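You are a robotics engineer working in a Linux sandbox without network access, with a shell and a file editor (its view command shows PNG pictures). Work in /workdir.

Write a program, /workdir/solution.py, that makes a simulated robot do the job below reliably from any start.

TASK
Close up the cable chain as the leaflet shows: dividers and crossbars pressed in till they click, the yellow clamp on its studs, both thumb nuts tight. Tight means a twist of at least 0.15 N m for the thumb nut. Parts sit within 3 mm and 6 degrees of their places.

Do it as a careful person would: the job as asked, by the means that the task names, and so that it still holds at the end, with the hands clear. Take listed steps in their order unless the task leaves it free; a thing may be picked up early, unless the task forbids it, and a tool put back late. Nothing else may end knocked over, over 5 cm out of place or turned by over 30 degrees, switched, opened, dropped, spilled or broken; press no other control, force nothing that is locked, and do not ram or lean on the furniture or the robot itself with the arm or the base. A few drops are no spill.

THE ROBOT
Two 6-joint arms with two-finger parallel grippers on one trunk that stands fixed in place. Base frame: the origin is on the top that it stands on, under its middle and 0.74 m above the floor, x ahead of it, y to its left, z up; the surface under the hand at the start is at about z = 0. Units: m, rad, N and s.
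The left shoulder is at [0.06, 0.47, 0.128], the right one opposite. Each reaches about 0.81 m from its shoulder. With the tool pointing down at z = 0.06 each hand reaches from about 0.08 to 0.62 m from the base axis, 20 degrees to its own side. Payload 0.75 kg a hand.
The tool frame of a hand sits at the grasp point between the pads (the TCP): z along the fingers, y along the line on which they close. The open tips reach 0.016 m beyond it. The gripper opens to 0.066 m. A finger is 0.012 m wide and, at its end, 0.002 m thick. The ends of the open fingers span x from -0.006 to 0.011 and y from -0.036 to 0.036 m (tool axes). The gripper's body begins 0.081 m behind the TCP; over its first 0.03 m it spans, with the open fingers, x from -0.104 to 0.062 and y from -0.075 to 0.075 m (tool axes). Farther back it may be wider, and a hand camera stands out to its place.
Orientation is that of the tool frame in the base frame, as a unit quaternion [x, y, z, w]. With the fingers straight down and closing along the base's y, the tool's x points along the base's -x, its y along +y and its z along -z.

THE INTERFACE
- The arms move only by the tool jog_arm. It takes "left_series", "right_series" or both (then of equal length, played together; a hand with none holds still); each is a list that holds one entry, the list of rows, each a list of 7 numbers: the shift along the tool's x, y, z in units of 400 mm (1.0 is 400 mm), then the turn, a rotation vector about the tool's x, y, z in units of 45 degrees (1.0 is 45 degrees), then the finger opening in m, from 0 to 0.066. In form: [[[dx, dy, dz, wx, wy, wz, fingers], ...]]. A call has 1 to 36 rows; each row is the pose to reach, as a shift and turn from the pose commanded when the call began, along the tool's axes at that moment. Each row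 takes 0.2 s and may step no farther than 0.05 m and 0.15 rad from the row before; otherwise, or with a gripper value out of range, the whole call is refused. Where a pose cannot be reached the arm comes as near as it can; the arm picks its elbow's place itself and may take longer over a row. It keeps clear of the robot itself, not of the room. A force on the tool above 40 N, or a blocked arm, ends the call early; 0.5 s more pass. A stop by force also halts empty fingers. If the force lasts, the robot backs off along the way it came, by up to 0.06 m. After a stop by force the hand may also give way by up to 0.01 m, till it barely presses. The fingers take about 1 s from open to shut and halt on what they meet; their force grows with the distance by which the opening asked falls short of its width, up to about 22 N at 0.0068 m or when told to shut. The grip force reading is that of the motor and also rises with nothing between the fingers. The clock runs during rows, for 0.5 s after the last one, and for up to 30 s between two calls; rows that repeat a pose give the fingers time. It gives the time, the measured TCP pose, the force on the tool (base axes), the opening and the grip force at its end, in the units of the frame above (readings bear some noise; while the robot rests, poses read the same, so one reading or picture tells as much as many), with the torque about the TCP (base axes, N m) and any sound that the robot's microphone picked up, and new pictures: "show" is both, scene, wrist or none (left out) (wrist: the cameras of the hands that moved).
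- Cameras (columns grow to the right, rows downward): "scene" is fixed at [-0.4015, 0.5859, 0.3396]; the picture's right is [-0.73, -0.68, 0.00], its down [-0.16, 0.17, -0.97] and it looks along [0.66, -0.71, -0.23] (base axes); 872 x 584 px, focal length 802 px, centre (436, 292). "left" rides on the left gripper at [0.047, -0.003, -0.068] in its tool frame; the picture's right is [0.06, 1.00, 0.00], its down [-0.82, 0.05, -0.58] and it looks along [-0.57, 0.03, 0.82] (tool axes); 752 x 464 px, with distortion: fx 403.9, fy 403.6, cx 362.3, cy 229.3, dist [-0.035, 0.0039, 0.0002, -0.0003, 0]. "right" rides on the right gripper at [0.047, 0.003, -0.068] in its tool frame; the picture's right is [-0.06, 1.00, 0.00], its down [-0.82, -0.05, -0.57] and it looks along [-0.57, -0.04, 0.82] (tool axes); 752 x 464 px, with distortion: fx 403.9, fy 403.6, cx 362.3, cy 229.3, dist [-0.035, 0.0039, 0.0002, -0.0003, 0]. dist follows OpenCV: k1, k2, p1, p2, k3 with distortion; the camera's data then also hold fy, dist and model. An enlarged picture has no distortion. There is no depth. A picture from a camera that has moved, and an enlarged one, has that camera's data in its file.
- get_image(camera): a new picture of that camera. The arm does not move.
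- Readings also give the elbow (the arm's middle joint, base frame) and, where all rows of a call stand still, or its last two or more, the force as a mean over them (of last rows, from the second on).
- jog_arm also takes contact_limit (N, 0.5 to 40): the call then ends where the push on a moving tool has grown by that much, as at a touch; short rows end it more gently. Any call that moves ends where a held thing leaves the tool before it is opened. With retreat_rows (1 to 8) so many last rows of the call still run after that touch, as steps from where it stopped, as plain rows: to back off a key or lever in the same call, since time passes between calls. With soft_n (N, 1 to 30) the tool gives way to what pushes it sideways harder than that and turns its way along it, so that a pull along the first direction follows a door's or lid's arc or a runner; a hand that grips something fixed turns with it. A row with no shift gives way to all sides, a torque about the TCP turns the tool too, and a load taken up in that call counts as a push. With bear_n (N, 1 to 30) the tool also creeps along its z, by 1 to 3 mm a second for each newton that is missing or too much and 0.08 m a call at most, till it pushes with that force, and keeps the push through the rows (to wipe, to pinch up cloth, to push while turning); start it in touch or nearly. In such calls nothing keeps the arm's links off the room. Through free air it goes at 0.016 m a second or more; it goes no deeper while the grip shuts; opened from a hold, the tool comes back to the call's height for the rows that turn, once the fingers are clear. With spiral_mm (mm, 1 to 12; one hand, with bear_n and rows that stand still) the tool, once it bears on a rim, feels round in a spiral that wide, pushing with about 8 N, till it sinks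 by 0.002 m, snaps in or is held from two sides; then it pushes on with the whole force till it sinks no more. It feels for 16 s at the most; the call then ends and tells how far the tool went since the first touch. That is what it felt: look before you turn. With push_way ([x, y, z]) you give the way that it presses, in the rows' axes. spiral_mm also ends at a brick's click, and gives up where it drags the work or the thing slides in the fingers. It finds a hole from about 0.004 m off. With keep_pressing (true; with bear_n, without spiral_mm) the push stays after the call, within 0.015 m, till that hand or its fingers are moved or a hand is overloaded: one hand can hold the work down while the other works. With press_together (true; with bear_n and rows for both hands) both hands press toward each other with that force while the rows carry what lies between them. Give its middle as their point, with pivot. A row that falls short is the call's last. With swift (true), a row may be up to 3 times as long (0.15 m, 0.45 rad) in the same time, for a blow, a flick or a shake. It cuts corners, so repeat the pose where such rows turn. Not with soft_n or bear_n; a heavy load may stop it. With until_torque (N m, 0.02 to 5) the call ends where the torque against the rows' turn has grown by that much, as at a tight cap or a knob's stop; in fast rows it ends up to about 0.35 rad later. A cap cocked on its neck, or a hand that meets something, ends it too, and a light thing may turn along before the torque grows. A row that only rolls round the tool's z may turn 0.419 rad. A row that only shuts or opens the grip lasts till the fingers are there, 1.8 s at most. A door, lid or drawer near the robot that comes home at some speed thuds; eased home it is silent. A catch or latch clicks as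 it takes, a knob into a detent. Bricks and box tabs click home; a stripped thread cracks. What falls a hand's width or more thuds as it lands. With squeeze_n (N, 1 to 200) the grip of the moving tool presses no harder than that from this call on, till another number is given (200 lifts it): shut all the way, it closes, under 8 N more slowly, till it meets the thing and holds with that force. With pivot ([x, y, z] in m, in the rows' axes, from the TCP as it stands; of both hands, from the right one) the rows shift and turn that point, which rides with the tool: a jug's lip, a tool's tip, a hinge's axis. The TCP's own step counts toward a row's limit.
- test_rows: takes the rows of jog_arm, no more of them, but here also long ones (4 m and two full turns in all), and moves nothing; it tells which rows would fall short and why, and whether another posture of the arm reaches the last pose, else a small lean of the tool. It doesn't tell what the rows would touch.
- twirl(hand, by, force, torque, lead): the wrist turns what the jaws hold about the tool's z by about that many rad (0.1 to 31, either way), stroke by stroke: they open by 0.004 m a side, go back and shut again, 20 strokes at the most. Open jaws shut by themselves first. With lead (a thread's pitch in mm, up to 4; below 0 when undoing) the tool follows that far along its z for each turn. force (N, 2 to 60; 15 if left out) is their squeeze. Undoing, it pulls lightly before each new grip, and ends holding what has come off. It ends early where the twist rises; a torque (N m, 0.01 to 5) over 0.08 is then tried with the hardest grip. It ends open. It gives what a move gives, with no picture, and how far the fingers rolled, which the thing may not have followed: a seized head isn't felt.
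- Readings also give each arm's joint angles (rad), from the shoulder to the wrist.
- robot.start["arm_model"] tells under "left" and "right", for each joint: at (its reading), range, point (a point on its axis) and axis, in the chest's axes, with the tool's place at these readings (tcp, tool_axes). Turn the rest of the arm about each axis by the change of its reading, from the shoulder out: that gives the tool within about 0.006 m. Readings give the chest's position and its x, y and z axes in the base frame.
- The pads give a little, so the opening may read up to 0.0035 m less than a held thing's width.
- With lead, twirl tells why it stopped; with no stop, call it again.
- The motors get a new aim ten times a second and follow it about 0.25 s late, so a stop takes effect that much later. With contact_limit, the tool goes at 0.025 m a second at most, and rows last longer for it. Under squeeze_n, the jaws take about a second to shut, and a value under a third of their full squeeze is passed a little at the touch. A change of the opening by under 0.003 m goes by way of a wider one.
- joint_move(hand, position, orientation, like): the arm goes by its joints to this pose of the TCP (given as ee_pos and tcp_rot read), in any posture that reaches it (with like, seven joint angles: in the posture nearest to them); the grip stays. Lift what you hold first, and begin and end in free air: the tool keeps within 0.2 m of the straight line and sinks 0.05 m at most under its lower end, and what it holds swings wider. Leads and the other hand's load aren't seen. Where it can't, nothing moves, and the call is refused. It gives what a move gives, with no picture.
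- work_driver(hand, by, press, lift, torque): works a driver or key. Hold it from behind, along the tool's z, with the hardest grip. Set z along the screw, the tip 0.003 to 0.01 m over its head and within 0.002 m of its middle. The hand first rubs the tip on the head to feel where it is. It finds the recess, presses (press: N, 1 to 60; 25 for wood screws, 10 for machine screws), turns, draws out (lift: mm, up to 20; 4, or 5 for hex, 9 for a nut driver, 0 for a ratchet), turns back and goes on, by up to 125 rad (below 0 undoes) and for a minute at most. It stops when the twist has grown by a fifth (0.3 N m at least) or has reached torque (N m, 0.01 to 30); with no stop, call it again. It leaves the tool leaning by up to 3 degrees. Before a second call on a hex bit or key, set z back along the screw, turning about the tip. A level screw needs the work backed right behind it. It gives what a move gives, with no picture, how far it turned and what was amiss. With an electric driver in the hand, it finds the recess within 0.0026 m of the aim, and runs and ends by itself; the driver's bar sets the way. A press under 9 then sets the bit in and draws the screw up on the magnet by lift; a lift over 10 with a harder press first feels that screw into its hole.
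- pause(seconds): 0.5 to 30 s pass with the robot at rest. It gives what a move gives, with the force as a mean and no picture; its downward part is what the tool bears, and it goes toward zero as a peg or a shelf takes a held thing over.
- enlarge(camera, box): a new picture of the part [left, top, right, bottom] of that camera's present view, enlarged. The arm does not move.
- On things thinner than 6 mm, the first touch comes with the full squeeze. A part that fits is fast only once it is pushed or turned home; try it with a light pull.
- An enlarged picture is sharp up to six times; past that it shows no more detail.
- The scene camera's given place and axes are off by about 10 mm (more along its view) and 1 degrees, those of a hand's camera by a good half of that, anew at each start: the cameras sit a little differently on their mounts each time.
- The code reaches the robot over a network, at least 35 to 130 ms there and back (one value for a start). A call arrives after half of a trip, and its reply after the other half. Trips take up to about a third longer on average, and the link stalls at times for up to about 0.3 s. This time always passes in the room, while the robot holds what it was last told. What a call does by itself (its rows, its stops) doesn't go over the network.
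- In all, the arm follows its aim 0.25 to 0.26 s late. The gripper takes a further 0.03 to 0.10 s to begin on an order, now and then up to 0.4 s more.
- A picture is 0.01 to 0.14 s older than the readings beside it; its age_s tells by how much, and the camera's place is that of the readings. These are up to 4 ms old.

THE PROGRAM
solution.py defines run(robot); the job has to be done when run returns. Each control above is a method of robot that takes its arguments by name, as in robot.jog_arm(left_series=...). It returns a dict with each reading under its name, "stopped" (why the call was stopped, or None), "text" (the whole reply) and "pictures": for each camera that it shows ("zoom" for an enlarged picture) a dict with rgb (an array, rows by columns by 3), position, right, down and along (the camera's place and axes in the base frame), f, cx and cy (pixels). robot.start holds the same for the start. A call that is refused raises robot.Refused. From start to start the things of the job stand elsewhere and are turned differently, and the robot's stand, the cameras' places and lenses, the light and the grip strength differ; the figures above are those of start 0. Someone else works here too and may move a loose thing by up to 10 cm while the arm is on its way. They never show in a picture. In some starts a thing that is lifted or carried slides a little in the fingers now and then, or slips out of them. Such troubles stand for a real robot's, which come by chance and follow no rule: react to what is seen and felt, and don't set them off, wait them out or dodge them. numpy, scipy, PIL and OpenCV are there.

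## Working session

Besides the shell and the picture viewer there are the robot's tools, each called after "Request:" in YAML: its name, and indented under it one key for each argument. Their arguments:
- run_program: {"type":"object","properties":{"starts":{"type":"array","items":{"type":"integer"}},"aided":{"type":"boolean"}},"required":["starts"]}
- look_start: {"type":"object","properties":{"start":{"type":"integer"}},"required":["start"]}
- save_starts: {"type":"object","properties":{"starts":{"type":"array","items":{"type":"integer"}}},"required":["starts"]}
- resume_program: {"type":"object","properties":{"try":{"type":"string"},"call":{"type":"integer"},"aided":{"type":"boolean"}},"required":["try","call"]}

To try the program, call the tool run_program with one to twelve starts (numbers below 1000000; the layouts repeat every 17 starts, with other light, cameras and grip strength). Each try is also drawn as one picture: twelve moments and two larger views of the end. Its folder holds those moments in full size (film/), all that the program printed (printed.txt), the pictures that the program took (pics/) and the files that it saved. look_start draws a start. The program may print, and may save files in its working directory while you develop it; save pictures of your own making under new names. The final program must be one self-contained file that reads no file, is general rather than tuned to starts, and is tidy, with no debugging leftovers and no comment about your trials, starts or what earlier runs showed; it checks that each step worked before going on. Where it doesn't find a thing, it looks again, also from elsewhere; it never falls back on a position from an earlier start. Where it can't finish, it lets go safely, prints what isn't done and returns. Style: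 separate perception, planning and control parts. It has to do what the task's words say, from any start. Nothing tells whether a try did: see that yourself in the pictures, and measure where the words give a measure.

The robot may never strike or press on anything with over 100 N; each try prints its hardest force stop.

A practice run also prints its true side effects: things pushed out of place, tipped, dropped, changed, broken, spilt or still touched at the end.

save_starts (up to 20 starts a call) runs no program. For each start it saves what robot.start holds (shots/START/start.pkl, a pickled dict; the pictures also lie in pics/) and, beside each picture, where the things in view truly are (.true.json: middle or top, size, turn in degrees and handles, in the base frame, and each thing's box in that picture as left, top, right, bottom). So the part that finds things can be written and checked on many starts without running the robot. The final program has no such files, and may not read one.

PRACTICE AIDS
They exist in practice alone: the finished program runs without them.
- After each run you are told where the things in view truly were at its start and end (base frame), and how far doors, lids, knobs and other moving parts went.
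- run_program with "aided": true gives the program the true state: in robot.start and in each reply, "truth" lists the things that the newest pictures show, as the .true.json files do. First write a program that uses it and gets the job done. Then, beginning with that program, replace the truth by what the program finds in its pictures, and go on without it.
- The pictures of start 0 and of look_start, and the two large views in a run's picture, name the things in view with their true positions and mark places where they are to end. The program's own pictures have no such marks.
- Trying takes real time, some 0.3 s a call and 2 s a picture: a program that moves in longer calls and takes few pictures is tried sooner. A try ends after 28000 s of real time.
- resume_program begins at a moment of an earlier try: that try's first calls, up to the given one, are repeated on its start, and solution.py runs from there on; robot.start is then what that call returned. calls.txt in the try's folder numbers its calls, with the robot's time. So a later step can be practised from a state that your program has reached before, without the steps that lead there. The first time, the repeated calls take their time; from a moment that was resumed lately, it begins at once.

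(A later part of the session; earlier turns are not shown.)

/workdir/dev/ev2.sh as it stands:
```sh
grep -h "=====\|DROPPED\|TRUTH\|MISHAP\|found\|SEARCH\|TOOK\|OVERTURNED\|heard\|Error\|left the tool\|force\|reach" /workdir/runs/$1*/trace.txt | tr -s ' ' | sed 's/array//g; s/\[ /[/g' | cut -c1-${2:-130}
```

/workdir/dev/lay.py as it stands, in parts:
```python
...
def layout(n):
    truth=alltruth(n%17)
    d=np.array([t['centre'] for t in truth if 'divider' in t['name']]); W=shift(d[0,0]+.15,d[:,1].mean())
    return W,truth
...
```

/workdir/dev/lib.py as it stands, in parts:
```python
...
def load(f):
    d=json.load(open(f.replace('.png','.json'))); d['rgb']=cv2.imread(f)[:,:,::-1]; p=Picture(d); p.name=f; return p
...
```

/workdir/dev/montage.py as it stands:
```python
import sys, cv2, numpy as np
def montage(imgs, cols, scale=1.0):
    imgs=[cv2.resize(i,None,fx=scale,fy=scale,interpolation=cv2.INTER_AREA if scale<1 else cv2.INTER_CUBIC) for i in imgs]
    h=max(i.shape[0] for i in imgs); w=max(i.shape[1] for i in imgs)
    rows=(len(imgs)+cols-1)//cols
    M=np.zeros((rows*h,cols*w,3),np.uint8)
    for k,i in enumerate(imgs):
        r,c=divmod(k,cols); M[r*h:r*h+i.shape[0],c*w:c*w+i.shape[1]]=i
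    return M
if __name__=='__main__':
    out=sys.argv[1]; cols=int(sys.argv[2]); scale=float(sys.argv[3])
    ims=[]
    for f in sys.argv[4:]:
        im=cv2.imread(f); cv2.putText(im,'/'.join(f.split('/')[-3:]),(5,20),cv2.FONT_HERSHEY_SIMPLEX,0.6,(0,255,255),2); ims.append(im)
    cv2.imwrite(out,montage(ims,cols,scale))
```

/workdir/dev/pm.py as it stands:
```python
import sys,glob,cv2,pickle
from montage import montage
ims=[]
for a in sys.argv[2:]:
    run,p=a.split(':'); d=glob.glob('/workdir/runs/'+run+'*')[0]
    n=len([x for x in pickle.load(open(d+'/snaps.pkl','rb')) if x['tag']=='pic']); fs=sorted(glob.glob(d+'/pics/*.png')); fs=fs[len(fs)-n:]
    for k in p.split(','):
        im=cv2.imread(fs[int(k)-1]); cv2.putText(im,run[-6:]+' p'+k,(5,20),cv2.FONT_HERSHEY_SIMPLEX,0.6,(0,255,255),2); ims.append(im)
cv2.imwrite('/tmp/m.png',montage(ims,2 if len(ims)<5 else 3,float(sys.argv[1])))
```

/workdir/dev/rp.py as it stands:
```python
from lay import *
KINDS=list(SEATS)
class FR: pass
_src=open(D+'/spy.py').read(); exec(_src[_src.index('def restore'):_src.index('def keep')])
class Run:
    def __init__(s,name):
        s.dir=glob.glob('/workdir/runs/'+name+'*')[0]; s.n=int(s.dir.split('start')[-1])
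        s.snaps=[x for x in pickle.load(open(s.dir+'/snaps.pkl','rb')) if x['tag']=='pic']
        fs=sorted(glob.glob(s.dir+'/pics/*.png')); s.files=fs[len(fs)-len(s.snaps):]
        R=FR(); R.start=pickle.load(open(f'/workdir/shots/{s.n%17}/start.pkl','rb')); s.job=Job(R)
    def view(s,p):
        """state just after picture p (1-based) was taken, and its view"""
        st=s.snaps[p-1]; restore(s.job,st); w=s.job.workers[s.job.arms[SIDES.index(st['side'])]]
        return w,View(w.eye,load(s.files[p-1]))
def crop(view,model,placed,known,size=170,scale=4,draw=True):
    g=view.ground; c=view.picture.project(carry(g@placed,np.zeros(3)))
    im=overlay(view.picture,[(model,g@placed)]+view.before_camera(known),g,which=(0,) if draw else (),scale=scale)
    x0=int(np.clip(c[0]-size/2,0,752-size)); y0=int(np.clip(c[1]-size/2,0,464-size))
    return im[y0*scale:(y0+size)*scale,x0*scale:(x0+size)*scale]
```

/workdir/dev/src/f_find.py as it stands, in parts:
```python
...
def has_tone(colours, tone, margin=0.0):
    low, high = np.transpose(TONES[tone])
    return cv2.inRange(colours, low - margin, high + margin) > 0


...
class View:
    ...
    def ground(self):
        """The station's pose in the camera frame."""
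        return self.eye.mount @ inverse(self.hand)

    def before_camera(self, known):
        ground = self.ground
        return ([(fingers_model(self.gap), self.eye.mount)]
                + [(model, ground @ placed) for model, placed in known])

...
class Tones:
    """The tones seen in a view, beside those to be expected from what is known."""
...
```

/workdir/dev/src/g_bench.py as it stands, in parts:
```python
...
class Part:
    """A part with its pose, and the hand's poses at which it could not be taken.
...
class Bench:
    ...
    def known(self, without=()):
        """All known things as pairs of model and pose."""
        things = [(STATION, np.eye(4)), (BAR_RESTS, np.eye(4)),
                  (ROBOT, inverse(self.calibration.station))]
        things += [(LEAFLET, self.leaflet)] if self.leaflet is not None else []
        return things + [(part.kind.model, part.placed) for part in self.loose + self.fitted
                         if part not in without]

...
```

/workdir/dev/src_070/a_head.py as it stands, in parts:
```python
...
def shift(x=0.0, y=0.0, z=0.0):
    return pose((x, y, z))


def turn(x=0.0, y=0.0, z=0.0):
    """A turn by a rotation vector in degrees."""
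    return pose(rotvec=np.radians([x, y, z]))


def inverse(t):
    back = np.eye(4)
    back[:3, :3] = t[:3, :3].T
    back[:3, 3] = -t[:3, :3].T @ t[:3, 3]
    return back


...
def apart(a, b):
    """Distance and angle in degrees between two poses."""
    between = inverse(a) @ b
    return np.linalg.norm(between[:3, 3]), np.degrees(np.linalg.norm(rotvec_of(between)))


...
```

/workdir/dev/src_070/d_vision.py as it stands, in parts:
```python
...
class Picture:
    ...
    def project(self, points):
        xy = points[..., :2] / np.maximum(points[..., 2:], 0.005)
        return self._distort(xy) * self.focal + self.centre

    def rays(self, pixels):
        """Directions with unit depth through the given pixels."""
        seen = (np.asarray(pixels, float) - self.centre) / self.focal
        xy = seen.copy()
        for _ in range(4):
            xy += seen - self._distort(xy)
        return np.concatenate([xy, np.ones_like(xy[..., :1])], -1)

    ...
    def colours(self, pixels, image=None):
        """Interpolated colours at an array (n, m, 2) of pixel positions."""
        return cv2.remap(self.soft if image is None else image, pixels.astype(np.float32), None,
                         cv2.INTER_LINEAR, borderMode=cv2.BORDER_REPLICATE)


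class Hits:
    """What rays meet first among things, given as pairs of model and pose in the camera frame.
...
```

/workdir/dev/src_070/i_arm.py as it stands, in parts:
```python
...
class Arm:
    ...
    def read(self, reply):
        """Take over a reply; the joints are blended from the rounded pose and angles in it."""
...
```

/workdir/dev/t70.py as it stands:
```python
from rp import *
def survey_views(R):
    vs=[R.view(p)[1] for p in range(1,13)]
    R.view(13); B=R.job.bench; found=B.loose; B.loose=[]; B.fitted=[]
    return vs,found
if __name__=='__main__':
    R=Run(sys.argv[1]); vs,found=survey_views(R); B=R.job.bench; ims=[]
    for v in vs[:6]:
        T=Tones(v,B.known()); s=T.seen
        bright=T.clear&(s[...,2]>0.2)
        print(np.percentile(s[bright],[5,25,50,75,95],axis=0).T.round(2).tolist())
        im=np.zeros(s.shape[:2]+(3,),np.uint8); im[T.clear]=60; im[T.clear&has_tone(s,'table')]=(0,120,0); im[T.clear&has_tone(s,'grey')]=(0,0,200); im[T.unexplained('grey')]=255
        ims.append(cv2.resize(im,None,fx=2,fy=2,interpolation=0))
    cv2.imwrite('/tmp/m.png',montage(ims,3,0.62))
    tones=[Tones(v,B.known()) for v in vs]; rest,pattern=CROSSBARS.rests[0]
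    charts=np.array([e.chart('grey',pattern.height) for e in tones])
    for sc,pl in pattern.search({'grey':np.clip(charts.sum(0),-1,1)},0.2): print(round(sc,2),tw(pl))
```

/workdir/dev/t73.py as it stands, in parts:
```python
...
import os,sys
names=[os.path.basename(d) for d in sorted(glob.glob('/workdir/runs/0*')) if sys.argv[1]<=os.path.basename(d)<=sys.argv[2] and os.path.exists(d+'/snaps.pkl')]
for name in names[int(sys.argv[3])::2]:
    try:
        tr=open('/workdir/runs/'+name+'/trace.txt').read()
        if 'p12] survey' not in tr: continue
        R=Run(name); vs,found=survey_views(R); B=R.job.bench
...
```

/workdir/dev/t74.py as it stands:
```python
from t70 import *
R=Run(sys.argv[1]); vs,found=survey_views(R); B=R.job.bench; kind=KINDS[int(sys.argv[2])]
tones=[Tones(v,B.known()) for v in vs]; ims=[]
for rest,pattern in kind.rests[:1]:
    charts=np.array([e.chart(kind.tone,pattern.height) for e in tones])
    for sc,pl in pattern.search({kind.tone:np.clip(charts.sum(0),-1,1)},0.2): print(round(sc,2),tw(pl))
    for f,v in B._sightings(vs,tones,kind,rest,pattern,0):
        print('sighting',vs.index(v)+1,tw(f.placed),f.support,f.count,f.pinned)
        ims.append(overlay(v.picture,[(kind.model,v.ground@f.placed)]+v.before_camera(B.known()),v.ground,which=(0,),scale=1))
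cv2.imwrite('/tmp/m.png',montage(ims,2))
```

Request:
run_program:
  starts: [276,281,282,283,284,285,286,287,288,290,291,292]

```text
start 276: the program ran to its end; ended at 885 s after 554 calls; force stops 0; side effects: none; picture: runs/071_start276/film.png
truly, at the start (base frame, m): hose clamp middle [0.427, -0.059, 0.009], turned 0.0 degrees; hose divider middle [0.205, 0.135, 0.026], turned 0.0 degrees; hose divider middle [0.205, 0.091, 0.026], turned 0.0 degrees; hose divider middle [0.205, 0.047, 0.026], turned 0.0 degrees; hose divider middle [0.205, 0.003, 0.026], turned 0.0 degrees; hose divider middle [0.205, -0.041, 0.026], turned 0.0 degrees; hose divider middle [0.205, -0.085, 0.026], turned 0.0 degrees; crossbar middle [0.126, 0.343, 0.004], turned 11.0 degrees; crossbar middle [0.259, 0.356, 0.012], turned 0.0 degrees; crossbar middle [0.306, 0.356, 0.012], turned -2.0 degrees; crossbar middle [0.352, 0.358, 0.012], turned -1.0 degrees; crossbar middle [0.476, 0.34, 0.004], turned -10.0 degrees; thumb nut middle [0.292, -0.293, 0.008], turned -153.0 degrees; thumb nut middle [0.118, -0.039, 0.008], turned -16.0 degrees; cable chain leaflet middle [0.591, -0.024, 0.133], turned -90.0 degrees
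truly, at the end (base frame, m): hose clamp middle [0.355, -0.19, 0.025], turned 90.0 degrees; hose divider middle [0.372, 0.115, 0.023], turned -90.0 degrees; hose divider middle [0.338, 0.115, 0.023], turned 90.0 degrees; hose divider middle [0.338, -0.125, 0.023], turned -90.0 degrees; hose divider middle [0.372, -0.005, 0.023], turned 90.0 degrees; hose divider middle [0.338, -0.005, 0.023], turned -90.0 degrees; hose divider middle [0.372, -0.125, 0.023], turned -90.0 degrees; crossbar middle [0.355, 0.115, 0.05], turned 90.0 degrees; crossbar middle [0.355, 0.055, 0.05], turned -90.0 degrees; crossbar middle [0.355, -0.125, 0.05], turned 90.0 degrees; crossbar middle [0.355, -0.065, 0.05], turned 90.0 degrees; crossbar middle [0.355, -0.005, 0.05], turned 90.0 degrees; thumb nut middle [0.297, -0.19, 0.042], turned 85.0 degrees; thumb nut middle [0.413, -0.19, 0.042], turned -42.0 degrees
The cable chain is closed up.
calls 554 pics 89 cpu 134

start 281: the program ran to its end; ended at 893 s after 609 calls; force stops 0; side effects: none; picture: runs/071_start281/film.png
truly, at the start (base frame, m): hose clamp middle [0.23, -0.188, 0.009], turned -16.0 degrees; hose divider middle [0.255, 0.185, 0.026], turned 0.0 degrees; hose divider middle [0.255, 0.141, 0.026], turned 0.0 degrees; hose divider middle [0.255, 0.097, 0.026], turned 0.0 degrees; hose divider middle [0.255, 0.053, 0.026], turned 0.0 degrees; hose divider middle [0.255, 0.009, 0.026], turned 0.0 degrees; hose divider middle [0.255, -0.035, 0.026], turned 0.0 degrees; crossbar middle [0.15, 0.305, 0.004], turned 15.0 degrees; crossbar middle [0.237, 0.343, 0.01], turned -4.0 degrees; crossbar middle [0.35, 0.402, 0.012], turned 1.0 degrees; crossbar middle [0.39, 0.402, 0.012],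 turned 1.0 degrees; crossbar middle [0.513, 0.359, 0.004], turned -13.0 degrees; thumb nut middle [0.397, -0.23, 0.008], turned -55.0 degrees; thumb nut middle [0.403, -0.348, 0.008], turned 15.0 degrees; cable chain leaflet middle [0.605, -0.028, 0.133], turned -84.0 degrees
truly, at the end (base frame, m): hose clamp middle [0.405, -0.14, 0.025], turned 91.0 degrees; hose divider middle [0.422, 0.165, 0.023], turned -90.0 degrees; hose divider middle [0.388, 0.165, 0.023], turned 90.0 degrees; hose divider middle [0.388, -0.075, 0.023], turned 90.0 degrees; hose divider middle [0.422, 0.045, 0.023], turned -90.0 degrees; hose divider middle [0.388, 0.045, 0.023], turned 90.0 degrees; hose divider middle [0.422, -0.075, 0.023], turned 90.0 degrees; crossbar middle [0.405, 0.165, 0.05], turned 90.0 degrees; crossbar middle [0.405, -0.015, 0.05], turned -90.0 degrees; crossbar middle [0.405, 0.105, 0.05], turned 90.0 degrees; crossbar middle [0.405, 0.045, 0.05], turned -90.0 degrees; crossbar middle [0.405, -0.075, 0.05], turned -90.0 degrees; thumb nut middle [0.347, -0.14, 0.042], turned -160.0 degrees; thumb nut middle [0.463, -0.14, 0.042], turned -37.0 degrees
left arm stopped in row 8 (left hand): the held thing left the tool; the commanded pose is now the measured one
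a crossbar is not where it was
a crossbar is not where it was
The cable chain is closed up.
calls 609 pics 90 cpu 98

start 282: the program ran to its end; ended at 848 s after 543 calls; force stops 0; side effects: none; picture: runs/071_start282/film.png
truly, at the start (base frame, m): hose clamp middle [0.215, -0.337, 0.009], turned -164.0 degrees; hose divider middle [0.155, 0.035, 0.026], turned 0.0 degrees; hose divider middle [0.155, -0.009, 0.026], turned 0.0 degrees; hose divider middle [0.155, -0.053, 0.026], turned 0.0 degrees; hose divider middle [0.155, -0.097, 0.026], turned 0.0 degrees; hose divider middle [0.155, -0.141, 0.026], turned 0.0 degrees; hose divider middle [0.155, -0.185, 0.026], turned 0.0 degrees; crossbar middle [0.061, 0.249, 0.004], turned -12.0 degrees; crossbar middle [0.198, 0.258, 0.012], turned 0.0 degrees; crossbar middle [0.257, 0.254, 0.012], turned 2.0 degrees; crossbar middle [0.301, 0.256, 0.012], turned -4.0 degrees; crossbar middle [0.48, 0.222, 0.004], turned -4.0 degrees; thumb nut middle [0.38, -0.091, 0.008], turned -8.0 degrees; thumb nut middle [0.335, -0.385, 0.008], turned -176.0 degrees; cable chain leaflet middle [0.541, -0.068, 0.133], turned -91.0 degrees
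truly, at the end (base frame, m): hose clamp middle [0.305, -0.29, 0.025], turned -90.0 degrees; hose divider middle [0.322, 0.015, 0.023], turned -90.0 degrees; hose divider middle [0.288, 0.015, 0.023], turned 90.0 degrees; hose divider middle [0.288, -0.225, 0.023], turned 90.0 degrees; hose divider middle [0.322, -0.105, 0.023], turned 90.0 degrees; hose divider middle [0.288, -0.105, 0.023], turned -90.0 degrees; hose divider middle [0.322, -0.225, 0.023], turned 90.0 degrees; crossbar middle [0.305, -0.045, 0.05], turned 90.0 degrees; crossbar middle [0.305, -0.225, 0.05], turned 90.0 degrees; crossbar middle [0.305, -0.165, 0.05], turned 90.0 degrees; crossbar middle [0.305, -0.105, 0.05], turned 90.0 degrees; crossbar middle [0.305, 0.015, 0.05], turned 90.0 degrees; thumb nut middle [0.363, -0.29, 0.042], turned -101.0 degrees; thumb nut middle [0.247, -0.29, 0.042], turned 79.0 degrees; cable chain leaflet middle [0.541, -0.068, 0.133], turned -91.0 degrees
The cable chain is closed up.
calls 543 pics 89 cpu 111

start 283: the program ran to its end; ended at 949 s after 597 calls; force stops 0; side effects: none; picture: runs/071_start283/film.png
truly, at the start (base frame, m): hose clamp middle [0.483, -0.406, 0.009], turned 159.0 degrees; hose divider middle [0.255, 0.085, 0.026], turned 0.0 degrees; hose divider middle [0.255, 0.041, 0.026], turned 0.0 degrees; hose divider middle [0.255, -0.003, 0.026], turned 0.0 degrees; hose divider middle [0.255, -0.047, 0.026], turned 0.0 degrees; hose divider middle [0.255, -0.091, 0.026], turned 0.0 degrees; hose divider middle [0.255, -0.135, 0.026], turned 0.0 degrees; crossbar middle [0.152, 0.291, 0.004], turned -37.0 degrees; crossbar middle [0.298, 0.308, 0.012], turned 0.0 degrees; crossbar middle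 [0.36, 0.308, 0.012], turned 1.0 degrees; crossbar middle [0.402, 0.308, 0.012], turned -1.0 degrees; crossbar middle [0.55, 0.314, 0.004], turned 7.0 degrees; thumb nut middle [0.331, -0.325, 0.008], turned -158.0 degrees; thumb nut middle [0.33, -0.406, 0.008], turned 131.0 degrees; cable chain leaflet middle [0.635, -0.051, 0.133], turned -88.0 degrees
truly, at the end (base frame, m): hose clamp middle [0.406, -0.24, 0.025], turned 90.0 degrees; hose divider middle [0.422, 0.065, 0.023], turned -90.0 degrees; hose divider middle [0.388, 0.065, 0.023], turned -90.0 degrees; hose divider middle [0.388, -0.175, 0.023], turned 90.0 degrees; hose divider middle [0.422, -0.055, 0.023], turned 90.0 degrees; hose divider middle [0.388, -0.055, 0.023], turned -90.0 degrees; hose divider middle [0.422, -0.175, 0.023], turned -90.0 degrees; crossbar middle [0.405, 0.005, 0.05], turned -90.0 degrees; crossbar middle [0.405, -0.175, 0.05], turned 90.0 degrees; crossbar middle [0.405, 0.065, 0.05], turned 90.0 degrees; crossbar middle [0.405, -0.115, 0.05], turned -90.0 degrees; crossbar middle [0.405, -0.055, 0.05], turned 90.0 degrees; thumb nut middle [0.347, -0.24, 0.042], turned -97.0 degrees; thumb nut middle [0.463, -0.24, 0.042], turned 49.0 degrees
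The cable chain is closed up.
calls 597 pics 102 cpu 126

start 284: the program ran to its end; ended at 837 s after 518 calls; force stops 0; side effects: none; picture: runs/071_start284/film.png
truly, at the start (base frame, m): hose clamp middle [0.219, -0.393, 0.009], turned 39.0 degrees; hose divider middle [0.155, 0.135, 0.026], turned 0.0 degrees; hose divider middle [0.155, 0.091, 0.026], turned 0.0 degrees; hose divider middle [0.155, 0.047, 0.026], turned 0.0 degrees; hose divider middle [0.155, 0.003, 0.026], turned 0.0 degrees; hose divider middle [0.155, -0.041, 0.026], turned 0.0 degrees; hose divider middle [0.155, -0.085, 0.026], turned 0.0 degrees; crossbar middle [0.042, 0.255, 0.004], turned 2.0 degrees; crossbar middle [0.183, 0.353, 0.012], turned -2.0 degrees; crossbar middle [0.25, 0.355, 0.012], turned 0.0 degrees; crossbar middle [0.302, 0.358, 0.012], turned -1.0 degrees; crossbar middle [0.474, 0.324, 0.004], turned -11.0 degrees; thumb nut middle [0.44, -0.408, 0.008], turned -75.0 degrees; thumb nut middle [0.071, -0.046, 0.008], turned 128.0 degrees; cable chain leaflet middle [0.507, -0.11, 0.133], turned -95.0 degrees
truly, at the end (base frame, m): hose clamp middle [0.305, -0.19, 0.025], turned 89.0 degrees; hose divider middle [0.322, 0.115, 0.023], turned -91.0 degrees; hose divider middle [0.288, 0.115, 0.023], turned 90.0 degrees; hose divider middle [0.288, -0.125, 0.023], turned -90.0 degrees; hose divider middle [0.322, -0.005, 0.023], turned 90.0 degrees; hose divider middle [0.288, -0.005, 0.023], turned -90.0 degrees; hose divider middle [0.322, -0.125, 0.023], turned -90.0 degrees; crossbar middle [0.305, 0.055, 0.05], turned 90.0 degrees; crossbar middle [0.305, 0.115, 0.05], turned -90.0 degrees; crossbar middle [0.305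, -0.005, 0.05], turned -90.0 degrees; crossbar middle [0.305, -0.125, 0.05], turned -90.0 degrees; crossbar middle [0.305, -0.065, 0.05], turned 90.0 degrees; thumb nut middle [0.247, -0.19, 0.042], turned 171.0 degrees; thumb nut middle [0.363, -0.19, 0.042], turned 40.0 degrees; cable chain leaflet middle [0.507, -0.11, 0.133], turned -95.0 degrees
The cable chain is closed up.
calls 518 pics 80 cpu 96

start 285: the program ran to its end; ended at 852 s after 562 calls; force stops 0; side effects: none; picture: runs/071_start285/film.png
truly, at the start (base frame, m): hose clamp middle [0.354, -0.321, 0.009], turned -51.0 degrees; hose divider middle [0.205, 0.135, 0.026], turned 0.0 degrees; hose divider middle [0.205, 0.091, 0.026], turned 0.0 degrees; hose divider middle [0.205, 0.047, 0.026], turned 0.0 degrees; hose divider middle [0.205, 0.003, 0.026], turned 0.0 degrees; hose divider middle [0.205, -0.041, 0.026], turned 0.0 degrees; hose divider middle [0.205, -0.085, 0.026], turned 0.0 degrees; crossbar middle [0.175, 0.278, 0.008], turned 22.0 degrees; crossbar middle [0.248, 0.358, 0.012], turned 0.0 degrees; crossbar middle [0.286, 0.354, 0.012], turned 0.0 degrees; crossbar middle [0.352, 0.358, 0.012], turned -1.0 degrees; crossbar middle [0.53, 0.219, 0.004], turned -4.0 degrees; thumb nut middle [0.261, -0.256, 0.008], turned 166.0 degrees; thumb nut middle [0.072, -0.087, 0.008], turned 166.0 degrees; cable chain leaflet middle [0.59, -0.071, 0.133], turned -89.0 degrees
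truly, at the end (base frame, m): hose clamp middle [0.355, -0.19, 0.025], turned 90.0 degrees; hose divider middle [0.372, 0.115, 0.023], turned -90.0 degrees; hose divider middle [0.338, 0.115, 0.023], turned 89.0 degrees; hose divider middle [0.338, -0.125, 0.023], turned -90.0 degrees; hose divider middle [0.372, -0.005, 0.023], turned 91.0 degrees; hose divider middle [0.338, -0.005, 0.023], turned 90.0 degrees; hose divider middle [0.372, -0.125, 0.023], turned 90.0 degrees; crossbar middle [0.355, 0.115, 0.05], turned 90.0 degrees; crossbar middle [0.355, -0.005, 0.05], turned -90.0 degrees; crossbar middle [0.355, 0.055, 0.05], turned -90.0 degrees; crossbar middle [0.355, -0.125, 0.05], turned 90.0 degrees; crossbar middle [0.355, -0.065, 0.05], turned 90.0 degrees; thumb nut middle [0.297, -0.19, 0.042], turned 54.0 degrees; thumb nut middle [0.413, -0.19, 0.042], turned -68.0 degrees
the thumb nut does not go in
The cable chain is closed up.
calls 562 pics 93 cpu 100

start 286: the program ran to its end; ended at 818 s after 508 calls; force stops 0; side effects: none; picture: runs/071_start286/film.png
truly, at the start (base frame, m): hose clamp middle [0.135, -0.265, 0.009], turned -175.0 degrees; hose divider middle [0.255, 0.035, 0.026], turned 0.0 degrees; hose divider middle [0.255, -0.009, 0.026], turned 0.0 degrees; hose divider middle [0.255, -0.053, 0.026], turned 0.0 degrees; hose divider middle [0.255, -0.097, 0.026], turned 0.0 degrees; hose divider middle [0.255, -0.141, 0.026], turned 0.0 degrees; hose divider middle [0.255, -0.185, 0.026], turned 0.0 degrees; crossbar middle [0.218, 0.173, 0.004], turned 27.0 degrees; crossbar middle [0.298, 0.258, 0.012], turned 0.0 degrees; crossbar middle [0.35, 0.252, 0.012], turned 1.0 degrees; crossbar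 middle [0.402, 0.258, 0.012], turned -1.0 degrees; crossbar middle [0.539, 0.203, 0.004], turned 14.0 degrees; thumb nut middle [0.374, -0.464, 0.008], turned 135.0 degrees; thumb nut middle [0.178, -0.124, 0.008], turned 106.0 degrees
truly, at the end (base frame, m): hose clamp middle [0.405, -0.291, 0.025], turned 90.0 degrees; hose divider middle [0.388, -0.225, 0.023], turned -90.0 degrees; hose divider middle [0.422, -0.105, 0.023], turned 90.0 degrees; hose divider middle [0.388, -0.105, 0.023], turned -90.0 degrees; hose divider middle [0.422, -0.225, 0.023], turned -90.0 degrees; crossbar middle [0.405, -0.225, 0.05], turned -90.0 degrees; crossbar middle [0.405, -0.165, 0.05], turned -90.0 degrees; crossbar middle [0.405, -0.105, 0.05], turned 90.0 degrees; crossbar middle [0.405, -0.045, 0.05], turned 90.0 degrees; crossbar middle [0.405, 0.015, 0.05], turned 90.0 degrees; thumb nut middle [0.347, -0.29, 0.042], turned -154.0 degrees; thumb nut middle [0.463, -0.29, 0.042], turned 19.0 degrees
a crossbar is not where it was
The cable chain is closed up.
calls 508 pics 88 cpu 111

start 287: the program ran to its end; ended at 1259 s after 678 calls; force stops 0; side effects: none; picture: runs/071_start287/film.png
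truly, at the start (base frame, m): hose clamp middle [0.21, -0.258, 0.009], turned -75.0 degrees; hose divider middle [0.255, 0.135, 0.026], turned 0.0 degrees; hose divider middle [0.255, 0.091, 0.026], turned 0.0 degrees; hose divider middle [0.255, 0.047, 0.026], turned 0.0 degrees; hose divider middle [0.255, 0.003, 0.026], turned 0.0 degrees; hose divider middle [0.255, -0.041, 0.026], turned 0.0 degrees; hose divider middle [0.255, -0.085, 0.026], turned 0.0 degrees; crossbar middle [0.244, 0.281, 0.009], turned 10.0 degrees; crossbar middle [0.298, 0.358, 0.012], turned 0.0 degrees; crossbar middle [0.35, 0.352, 0.012], turned 1.0 degrees; crossbar middle [0.402, 0.358, 0.012], turned -1.0 degrees; crossbar middle [0.576, 0.316, 0.004], turned -12.0 degrees; thumb nut middle [0.319, -0.004, 0.008], turned 50.0 degrees; thumb nut middle [0.456, -0.356, 0.008], turned 102.0 degrees; cable chain leaflet middle [0.62, 0.016, 0.133], turned -91.0 degrees
truly, at the end (base frame, m): hose clamp middle [0.404, -0.19, 0.025], turned -90.0 degrees; hose divider middle [0.422, 0.115, 0.023], turned -90.0 degrees; hose divider middle [0.388, 0.115, 0.023], turned 90.0 degrees; hose divider middle [0.388, -0.125, 0.023], turned -90.0 degrees; hose divider middle [0.422, -0.005, 0.023], turned 90.0 degrees; hose divider middle [0.388, -0.005, 0.023], turned -90.0 degrees; hose divider middle [0.422, -0.125, 0.023], turned -90.0 degrees; crossbar middle [0.405, 0.055, 0.05], turned -90.0 degrees; crossbar middle [0.405, -0.125, 0.05], turned -90.0 degrees; crossbar middle [0.405, -0.065, 0.05], turned -90.0 degrees; crossbar middle [0.405, -0.005, 0.05], turned 90.0 degrees; crossbar middle [0.405, 0.115, 0.05], turned 90.0 degrees; thumb nut middle [0.347, -0.19, 0.042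], turned -66.0 degrees; thumb nut middle [0.463, -0.19, 0.042], turned 18.0 degrees
the crossbar slipped out
The cable chain is closed up.
calls 678 pics 116 cpu 187

start 288: the program ran to its end; ended at 802 s after 559 calls; force stops 0; side effects: none; picture: runs/071_start288/film.png
truly, at the start (base frame, m): hose clamp middle [0.446, -0.299, 0.009], turned -160.0 degrees; hose divider middle [0.155, 0.185, 0.026], turned 0.0 degrees; hose divider middle [0.155, 0.141, 0.026], turned 0.0 degrees; hose divider middle [0.155, 0.097, 0.026], turned 0.0 degrees; hose divider middle [0.155, 0.053, 0.026], turned 0.0 degrees; hose divider middle [0.155, 0.009, 0.026], turned 0.0 degrees; hose divider middle [0.155, -0.035, 0.026], turned 0.0 degrees; crossbar middle [0.072, 0.318, 0.004], turned 24.0 degrees; crossbar middle [0.198, 0.408, 0.012], turned 0.0 degrees; crossbar middle [0.242, 0.403, 0.012], turned 1.0 degrees; crossbar middle [0.302, 0.408, 0.012], turned -1.0 degrees; crossbar middle [0.423, 0.367, 0.004], turned -13.0 degrees; thumb nut middle [0.37, -0.235, 0.008], turned 99.0 degrees; thumb nut middle [0.394, -0.027, 0.008], turned -125.0 degrees; cable chain leaflet middle [0.55, 0.009, 0.133], turned -89.0 degrees
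truly, at the end (base frame, m): hose clamp middle [0.305, -0.14, 0.025], turned -90.0 degrees; hose divider middle [0.322, 0.165, 0.023], turned -91.0 degrees; hose divider middle [0.288, 0.165, 0.023], turned 90.0 degrees; hose divider middle [0.288, -0.075, 0.023], turned -90.0 degrees; hose divider middle [0.322, 0.045, 0.023], turned -90.0 degrees; hose divider middle [0.288, 0.045, 0.023], turned 90.0 degrees; hose divider middle [0.322, -0.075, 0.023], turned -90.0 degrees; crossbar middle [0.305, 0.105, 0.05], turned -90.0 degrees; crossbar middle [0.305, 0.165, 0.05], turned 90.0 degrees; crossbar middle [0.305, 0.045, 0.05], turned 90.0 degrees; crossbar middle [0.305, -0.015, 0.05], turned -90.0 degrees; crossbar middle [0.305, -0.075, 0.05], turned -90.0 degrees; thumb nut middle [0.247, -0.14, 0.042], turned -4.0 degrees; thumb nut middle [0.363, -0.14, 0.042], turned 139.0 degrees
left arm stopped in row 8 (left hand): the held thing left the tool; the commanded pose is now the measured one
left arm is held up
The cable chain is closed up.
calls 559 pics 84 cpu 91

start 290: the program ran to its end; ended at 812 s after 561 calls; force stops 0; side effects: none; picture: runs/071_start290/film.png
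truly, at the start (base frame, m): hose clamp middle [0.099, -0.282, 0.009], turned -81.0 degrees; hose divider middle [0.205, 0.135, 0.026], turned 0.0 degrees; hose divider middle [0.205, 0.091, 0.026], turned 0.0 degrees; hose divider middle [0.205, 0.047, 0.026], turned 0.0 degrees; hose divider middle [0.205, 0.003, 0.026], turned 0.0 degrees; hose divider middle [0.205, -0.041, 0.026], turned 0.0 degrees; hose divider middle [0.205, -0.085, 0.026], turned 0.0 degrees; crossbar middle [0.139, 0.337, 0.004], turned 14.0 degrees; crossbar middle [0.248, 0.358, 0.012], turned 0.0 degrees; crossbar middle [0.3, 0.352, 0.012], turned 1.0 degrees; crossbar middle [0.467, 0.308, 0.004], turned -27.0 degrees; crossbar middle [0.392, 0.355, 0.012], turned -2.0 degrees; thumb nut middle [0.382, -0.298, 0.008], turned 81.0 degrees; thumb nut middle [0.27, -0.269, 0.008], turned -156.0 degrees; cable chain leaflet middle [0.558, -0.044, 0.133], turned -90.0 degrees
truly, at the end (base frame, m): hose clamp middle [0.355, -0.191, 0.025], turned -90.0 degrees; hose divider middle [0.372, 0.115, 0.023], turned -91.0 degrees; hose divider middle [0.338, 0.115, 0.023], turned 89.0 degrees; hose divider middle [0.338, -0.125, 0.023], turned -90.0 degrees; hose divider middle [0.372, -0.005, 0.023], turned 90.0 degrees; hose divider middle [0.338, -0.005, 0.023], turned 89.0 degrees; hose divider middle [0.372, -0.125, 0.023], turned 90.0 degrees; crossbar middle [0.355, 0.115, 0.05], turned 90.0 degrees; crossbar middle [0.355, 0.055, 0.05], turned -90.0 degrees; crossbar middle [0.355, -0.125, 0.05], turned 90.0 degrees; crossbar middle [0.355, -0.065, 0.05], turned 90.0 degrees; crossbar middle [0.355, -0.005, 0.05], turned 90.0 degrees; thumb nut middle [0.413, -0.19, 0.042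], turned -13.0 degrees; thumb nut middle [0.297, -0.19, 0.042], turned 83.0 degrees
a thumb nut is not where it was
The cable chain is closed up.
calls 561 pics 85 cpu 95

start 291: the program ran to its end; ended at 825 s after 556 calls; force stops 0; side effects: none; picture: runs/071_start291/film.png
truly, at the start (base frame, m): hose clamp middle [0.102, -0.281, 0.009], turned -128.0 degrees; hose divider middle [0.155, 0.085, 0.026], turned 0.0 degrees; hose divider middle [0.155, 0.041, 0.026], turned 0.0 degrees; hose divider middle [0.155, -0.003, 0.026], turned 0.0 degrees; hose divider middle [0.155, -0.047, 0.026], turned 0.0 degrees; hose divider middle [0.155, -0.091, 0.026], turned 0.0 degrees; hose divider middle [0.155, -0.135, 0.026], turned 0.0 degrees; crossbar middle [0.085, 0.262, 0.004], turned 25.0 degrees; crossbar middle [0.198, 0.308, 0.012], turned 0.0 degrees; crossbar middle [0.25, 0.302, 0.012], turned 1.0 degrees; crossbar middle [0.302, 0.308, 0.012], turned -1.0 degrees; crossbar middle [0.424, 0.336, 0.004], turned 1.0 degrees; thumb nut middle [0.308, -0.37, 0.008], turned -35.0 degrees; thumb nut middle [0.213, -0.124, 0.008], turned -129.0 degrees; cable chain leaflet middle [0.526, -0.025, 0.133], turned -88.0 degrees
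truly, at the end (base frame, m): hose clamp middle [0.305, -0.24, 0.025], turned 90.0 degrees; hose divider middle [0.288, 0.065, 0.023], turned 90.0 degrees; hose divider middle [0.322, -0.055, 0.023], turned 90.0 degrees; hose divider middle [0.288, -0.055, 0.023], turned -90.0 degrees; crossbar middle [0.305, -0.115, 0.05], turned -90.0 degrees; crossbar middle [0.305, 0.065, 0.05], turned -90.0 degrees; crossbar middle [0.305, 0.005, 0.05], turned -90.0 degrees; crossbar middle [0.305, -0.055, 0.05], turned 90.0 degrees; crossbar middle [0.305, -0.175, 0.05], turned -90.0 degrees; thumb nut middle [0.363, -0.24, 0.042], turned -131.0 degrees; thumb nut middle [0.247, -0.24, 0.042], turned 110.0 degrees
The cable chain is closed up.
calls 556 pics 88 cpu 106

start 292: the program ran to its end; ended at 827 s after 536 calls; force stops 0; side effects: none; picture: runs/071_start292/film.png
truly, at the start (base frame, m): hose clamp middle [0.388, -0.376, 0.009], turned -56.0 degrees; hose divider middle [0.255, 0.135, 0.026], turned 0.0 degrees; hose divider middle [0.255, 0.091, 0.026], turned 0.0 degrees; hose divider middle [0.255, 0.047, 0.026], turned 0.0 degrees; hose divider middle [0.255, 0.003, 0.026], turned 0.0 degrees; hose divider middle [0.255, -0.041, 0.026], turned 0.0 degrees; hose divider middle [0.255, -0.085, 0.026], turned 0.0 degrees; crossbar middle [0.175, 0.319, 0.004], turned -36.0 degrees; crossbar middle [0.298, 0.358, 0.012], turned 0.0 degrees; crossbar middle [0.34, 0.355, 0.012], turned 2.0 degrees; crossbar middle [0.402, 0.358, 0.012], turned -1.0 degrees; crossbar middle [0.541, 0.312, 0.004], turned 9.0 degrees; thumb nut middle [0.136, 0.046, 0.008], turned -122.0 degrees; thumb nut middle [0.162, -0.077, 0.008], turned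 117.0 degrees; cable chain leaflet middle [0.607, -0.024, 0.133], turned -92.0 degrees
truly, at the end (base frame, m): hose clamp middle [0.406, -0.19, 0.025], turned 90.0 degrees; hose divider middle [0.422, 0.115, 0.023], turned -90.0 degrees; hose divider middle [0.388, 0.115, 0.023], turned 90.0 degrees; hose divider middle [0.388, -0.125, 0.023], turned -90.0 degrees; hose divider middle [0.422, -0.005, 0.023], turned 90.0 degrees; hose divider middle [0.388, -0.005, 0.023], turned 90.0 degrees; hose divider middle [0.422, -0.125, 0.023], turned 90.0 degrees; crossbar middle [0.405, 0.115, 0.05], turned -90.0 degrees; crossbar middle [0.405, -0.125, 0.05], turned -90.0 degrees; crossbar middle [0.405, -0.065, 0.05], turned -90.0 degrees; crossbar middle [0.405, 0.055, 0.05], turned -90.0 degrees; crossbar middle [0.405, -0.005, 0.05], turned 90.0 degrees; thumb nut middle [0.463, -0.19, 0.042], turned 169.0 degrees
The cable chain is closed up.
calls 536 pics 84 cpu 97
```

```bash
cd /workdir/dev; for n in 287 288 285 281; do echo "== $n"; ./ev2.sh 071_start$n | grep -v "snap\|===== div"; done
```

```text
== 287
[156 260s p36] ===== crossbar [0. -150. 50.]
[225 375s p46] ===== crossbar [0. -90. 50.]
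[271 452s p54] ===== crossbar [0. -30. 50.]
[304 497s p59] ===== crossbar [0. 30. 50.]
[336 539s p64] ===== crossbar [0. 90. 50.]
[345 554s p66] MISHAP the crossbar slipped out
[346 555s p66] ! stopped (left hand): the held thing left the tool; the commanded pose is now the measured None
[349 558s p66] ===== crossbar [0. 90. 50.]
[349 558s p66] SEARCH crossbar [176.2 314.8 19.6]
[352 569s p67] found crossbar [171.8 291.1 3.6 -0.3 -1.2 -10.8] tilt 1
[385 618s p72] ===== clamp [0. -215. 25.]
[385 618s p72] SEARCH clamp [85. -80. 0.]
[457 915s p99] found clamp [-195.5 -282.6 10.2 -0.1 0.6 -75.3] tilt 1
[479 939s p104] ===== thumb nut [-58. -215. 42.]
[552 1070s p110] ===== thumb nut [58. -215. 42.]
== 288
[162 255s p36] ===== crossbar [0. -150. 50.]
[174 274s p38] ! stopped in row 8 (left hand): the held thing left the tool; the commanded pose is now the None
[175 274s p38] MISHAP left arm stopped in row 8 (left hand): the held thing left the tool; the commanded pose is now the measured 
[178 277s p38] ===== crossbar [0. -150. 50.]
[178 277s p38] SEARCH crossbar [101.2 258.3 92.9]
[180 282s p39] found crossbar [127.3 348.5 4.9 -0.2 3.1 34.6] tilt 3
[214 338s p44] ===== crossbar [0. -90. 50.]
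[243 371s p49] ===== crossbar [0. -30. 50.]
[279 418s p54] ===== crossbar [0. 30. 50.]
[316 467s p60] ===== crossbar [0. 90. 50.]
[321 474s p61] ! left hand out of reach, approached as far as the arm can: row 5 (row 5: the arm would meet the robot's body; shor
[324 476s p62] ! left hand out of reach, approached as far as the arm can: row 1 (row 1: the arm would meet the robot's body; shor
[325 477s p62] MISHAP left arm is held up
[329 480s p62] ===== crossbar [0. 90. 50.]
[388 522s p67] ===== clamp [0. -215. 25.]
[410 548s p72] ===== thumb nut [-58. -215. 42.]
[479 670s p78] ===== thumb nut [58. -215. 42.]
== 285
[174 275s p37] ===== crossbar [0. -150. 50.]
[218 351s p45] ===== crossbar [0. -90. 50.]
[241 385s p49] ===== crossbar [0. -30. 50.]
[267 417s p54] ===== crossbar [0. 30. 50.]
[304 458s p60] ===== crossbar [0. 90. 50.]
[336 495s p66] ===== clamp [0. -215. 25.]
[360 525s p71] ===== thumb nut [-58. -215. 42.]
[409 576s p80] MISHAP the thumb nut does not go in
[420 590s p81] ===== thumb nut [-58. -215. 42.]
[491 712s p87] ===== thumb nut [58. -215. 42.]
== 281
[154 254s p36] ===== crossbar [0. -150. 50.]
[206 339s p45] ===== crossbar [0. -90. 50.]
[237 384s p50] ===== crossbar [0. -30. 50.]
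[268 418s p55] ===== crossbar [0. 30. 50.]
[278 433s p57] ! stopped in row 8 (left hand): the held thing left the tool; the commanded pose is now the None
[279 434s p57] MISHAP left arm stopped in row 8 (left hand): the held thing left the tool; the commanded pose is now the measured 
[282 436s p57] ===== crossbar [0. 30. 50.]
[282 436s p57] SEARCH crossbar [-226.8 220.4 93.5]
[285 442s p58] found crossbar [-254.9 245.7 4.4 -1. -3.5 10.9] tilt 4
[285 442s p58] found crossbar [-248.6 254.5 57.6 0.3 -0.1 10.7] tilt 0
[291 450s p60] MISHAP a crossbar is not where it was
[294 454s p60] ===== crossbar [0. 30. 50.]
[326 489s p66] ===== crossbar [0. 90. 50.]
[333 496s p68] found crossbar [-238.5 192.4 3.1 -0.4 0.1 10.6] tilt 0
[333 496s p68] MISHAP a crossbar is not where it was
[337 503s p68] ===== crossbar [0. 90. 50.]
[364 534s p73] ===== clamp [0. -215. 25.]
[387 564s p78] ===== thumb nut [-58. -215. 42.]
[470 699s p84] ===== thumb nut [58. -215. 42.]
```

```bash
cd /workdir/dev; python3 t74.py 071_start287 2; python3 pm.py 0.62 071_start287:7,8,9,10,11,12
```

```text
0.29 [   0.  -217.5    0.     0.     0.   -90. ]Traceback (most recent call last):
  File "/workdir/dev/t74.py", line 10, in <module>
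    cv2.imwrite('/tmp/m.png',montage(ims,2))
                             ~~~~~~~^^^^^^^
  File "/workdir/dev/montage.py", line 4, in montage
    h=max(i.shape[0] for i in imgs); w=max(i.shape[1] for i in imgs)
ValueError: max() iterable argument is empty
```

View /tmp/m.png

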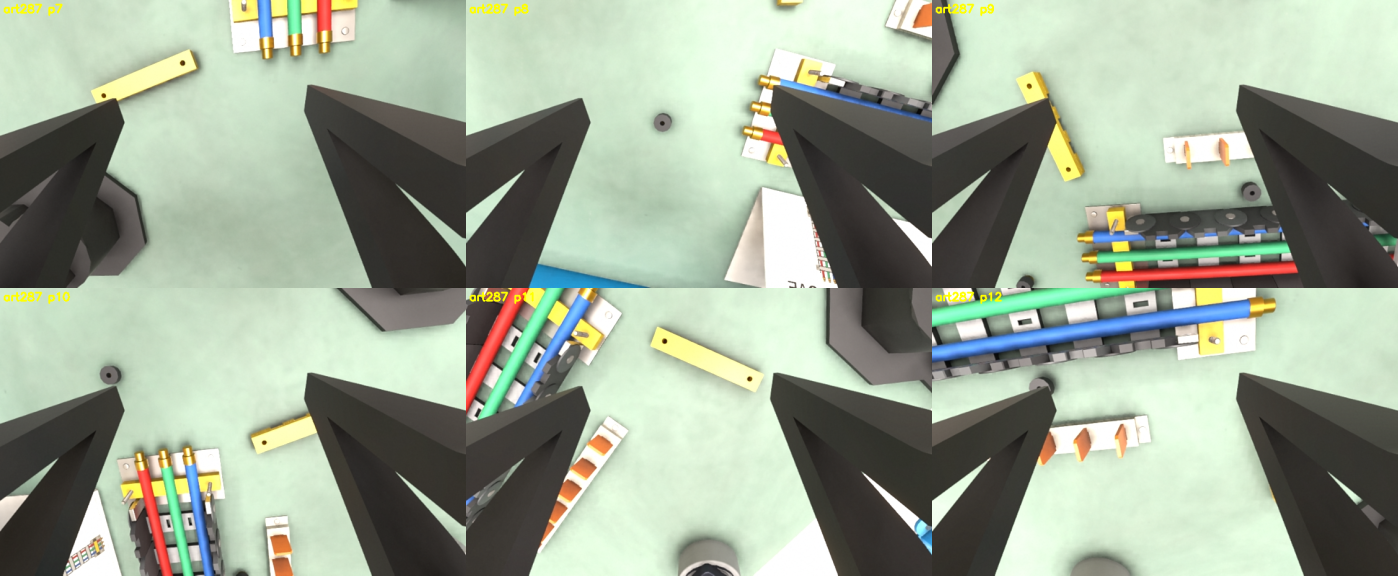

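```bash
cd /workdir/dev; cat > t75.py <<'E'
from t70 import *
import os,sys
names=[os.path.basename(d) for d in sorted(glob.glob('/workdir/runs/0*')) if sys.argv[1]<=os.path.basename(d)<=sys.argv[2] and os.path.exists(d+'/snaps.pkl')]
rows=[]
for name in names[int(sys.argv[3])::2]:
    try:
        if 'p12] survey' not in open('/workdir/runs/'+name+'/trace.txt').read(): continue
        R=Run(name); vs,found=survey_views(R); B=R.job.bench; W,truth=layout(R.n); parts=[]
        for x in truth:
            if x['name'] in KN and not x['tilt']>20:
                P=inverse(W)@shift(*x['centre'])@turn(z=x['yaw']); k=KN[x['name']]
                if not any(apart(P,q.placed)[0]<0.01 for q in parts): parts.append(Part(k,P))
        for i,v in enumerate(vs):
            T=Tones(v,B.known()); things=v.before_camera(B.known()); n=len(things)
            H=Hits(T.rays.reshape(-1,3),things+[(p.kind.model,v.ground@p.placed) for p in parts],v.ground)
            th=H.thing.reshape(T.clear.shape); rgb=v.picture.colours(v.picture.project(T.rays))
            bare=T.clear&(th==-1)
            tab=np.median(rgb[bare],0) if bare.sum()>50 else np.zeros(3)
            for j,p in enumerate(parts):
                m=cv2.erode(((th==n+j)&T.clear).astype(np.uint8),np.ones((3,3)))>0
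                if m.sum()>25: rows.append((name,i+1,p.kind.name,m.sum(),has_tone(T.seen,p.kind.tone)[m].mean(),np.median(T.seen[m],0),np.median(rgb[m],0),tab))
    except Exception as e: print(name,repr(e))
pickle.dump(rows,open('/tmp/tones%s.pkl'%sys.argv[3],'wb'))
E
(OMP_NUM_THREADS=1 timeout 560 python3 t75.py 030 072 0 &  OMP_NUM_THREADS=1 timeout 560 python3 t75.py 030 072 1; wait) | head
cat > t76.py <<'E'
import pickle,numpy as np
np.set_printoptions(precision=2,suppress=True,linewidth=200)
rows=pickle.load(open('/tmp/tones0.pkl','rb'))+pickle.load(open('/tmp/tones1.pkl','rb'))
print(len({r[0] for r in rows}),'runs')
for k in ('divider','crossbar','clamp','thumb nut'):
    r=[x for x in rows if x[2]==k]; S=np.array([x[5] for x in r]); sh=np.array([x[4] for x in r])
    print(k,len(r),'share<0.5: %.3f'%(sh<0.5).mean()); print(np.percentile(S,[0,0.5,2,10,50,90,98,99.5,100],axis=0).T)
    for x in sorted(r,key=lambda x:x[4])[:10]: print('   ',x[0],x[1],x[3],'%.2f'%x[4],x[5],x[6].round(),x[7].round())
E
python3 t76.py
```

```text
116 runs
divider 3137 share<0.5: 0.024
[[ 0.45  0.56  0.64  0.76  1.    1.18  1.29  1.39  1.45]
 [-0.18 -0.17 -0.17 -0.15 -0.13 -0.09 -0.05 -0.03  0.  ]
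 [-0.78 -0.68 -0.64 -0.56 -0.4  -0.07  0.06  0.13  0.33]]
    069_start263 1 35 0.00 [ 0.62 -0.15 -0.2 ] [182. 130. 102.] [152. 179. 165.]
    070_start280 1 66 0.02 [ 0.58 -0.16 -0.18] [161. 110.  79.] [138. 150. 127.]
    064_start229 1 55 0.02 [ 0.58 -0.14 -0.19] [170. 118.  83.] [145. 158. 134.]
    069_start257 3 81 0.06 [ 0.51 -0.13 -0.12] [208. 166. 134.] [166. 207. 193.]
    071_start284 3 75 0.07 [ 0.52 -0.12 -0.06] [182. 134.  98.] [135. 155. 135.]
    069_start257 9 119 0.08 [ 0.55 -0.14 -0.11] [204. 160. 126.] [159. 198. 185.]
    046_start221 3 75 0.08 [ 0.56 -0.12 -0.17] [224. 160. 123.] [186. 208. 192.]
    069_start257 9 73 0.08 [ 0.45 -0.11  0.11] [240. 206. 169.] [159. 198. 185.]
    071_start291 3 81 0.09 [ 0.54 -0.14 -0.13] [171. 122.  88.] [132. 152. 132.]
    071_start284 3 68 0.09 [ 0.56 -0.12 -0.04] [189. 136.  98.] [135. 155. 135.]
crossbar 2317 share<0.5: 0.011
[[-0.    0.03  0.03  0.03  0.04  0.05  0.05  0.05  0.06]
 [-0.14 -0.14 -0.14 -0.12 -0.11 -0.11 -0.1  -0.09 -0.04]
 [-0.54 -0.3   0.15  0.23  0.31  0.39  0.44  0.47  0.52]]
    035_start162 6 31 0.00 [ 0.01 -0.07 -0.43] [92. 95. 93.] [143. 160. 145.]
    065_start248 9 31 0.00 [-0.   -0.06 -0.36] [106. 111. 102.] [154. 171. 149.]
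    035_start165 3 30 0.07 [ 0.03 -0.08 -0.38] [113. 117. 114.] [163. 185. 168.]
    033_start145 6 45 0.11 [ 0.03 -0.08 -0.3 ] [104. 111. 108.] [139. 163. 147.]
    046_start214 2 72 0.12 [ 0.03 -0.04 -0.31] [108. 113.  96.] [145. 160. 145.]
    070_start279 3 46 0.13 [ 0.03 -0.09 -0.32] [118. 118. 108.] [158. 177. 149.]
    035_start163 9 30 0.13 [ 0.02 -0.09 -0.13] [114. 111. 101.] [124. 136. 114.]
    071_start283 3 29 0.17 [ 0.04 -0.09 -0.28] [125. 125. 122.] [159. 180. 162.]
    064_start231 2 63 0.17 [ 0.05 -0.06 -0.32] [76. 83. 74.] [105. 125. 116.]
    065_start250 3 37 0.19 [ 0.03 -0.09 -0.27] [124. 132. 134.] [159. 188. 175.]
clamp 528 share<0.5: 0.015
[[ 0.03  0.03  0.52  0.7   1.03  1.25  1.37  1.43  1.46]
 [-0.14 -0.14  0.1   0.16  0.25  0.32  0.37  0.4   0.41]
 [-0.82 -0.72 -0.57 -0.02  0.14  0.24  0.29  0.34  0.36]]
    033_start137 11 373 0.05 [0.4  0.04 0.31] [231. 226. 155.] [135. 158. 139.]
    071_start287 7 1053 0.05 [ 0.03 -0.14  0.12] [255. 255. 180.] [194. 214. 190.]
    071_start281 11 965 0.07 [0.36 0.06 0.26] [232. 231. 164.] [148. 170. 154.]
    071_start287 10 631 0.14 [ 0.03 -0.14  0.07] [255. 255. 187.] [207. 228. 203.]
    071_start281 7 885 0.19 [0.42 0.07 0.29] [242. 239. 162.] [145. 167. 151.]
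    069_start257 11 676 0.21 [ 0.03 -0.14  0.16] [254. 254. 200.] [174. 217. 202.]
    071_start287 11 1240 0.32 [ 0.03 -0.14 -0.02] [255. 255. 172.] [223. 245. 218.]
    044_start210 10 1080 0.39 [ 0.03 -0.14  0.18] [254. 254. 174.] [168. 200. 186.]
    071_start281 10 1003 0.72 [0.55 0.13 0.25] [254. 250. 146.] [152. 173. 158.]
    069_start257 12 903 0.74 [0.6  0.09 0.21] [254. 254. 157.] [151. 189. 176.]
thumb nut 958 share<0.5: 0.008
[[ 0.01  0.02  0.03  0.03  0.04  0.05  0.06  0.07  0.08]
 [-0.13 -0.13 -0.13 -0.13 -0.12 -0.11 -0.1  -0.05 -0.04]
 [-1.34 -1.25 -0.85 -0.67 -0.48 -0.36 -0.24 -0.16  0.06]]
    035_start166 6 29 0.00 [ 0.08 -0.04 -1.34] [30. 31. 26.] [136. 152. 137.]
    033_start137 7 142 0.09 [ 0.02 -0.12  0.06] [128. 130. 129.] [113. 132. 116.]
    071_start283 12 40 0.12 [ 0.02 -0.05 -1.31] [33. 32. 27.] [151. 156. 132.]
    049_start219 9 34 0.26 [ 0.02 -0.05 -1.16] [40. 41. 36.] [147. 162. 142.]
    033_start137 10 115 0.28 [ 0.03 -0.11 -0.11] [125. 127. 125.] [133. 154. 137.]
    070_start270 10 33 0.36 [ 0.04 -0.06 -1.33] [33. 36. 32.] [148. 174. 155.]
    071_start285 6 54 0.37 [ 0.05 -0.05 -1.28] [25. 28. 25.] [114. 136. 121.]
    070_start274 8 37 0.46 [ 0.04 -0.05 -1.25] [25. 29. 28.] [113. 137. 126.]
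    071_start287 9 56 0.52 [ 0.02 -0.06 -1.23] [57. 57. 53.] [213. 233. 208.]
    071_start281 8 50 0.58 [ 0.04 -0.11 -0.14] [119. 118. 118.] [130. 150. 136.]
```

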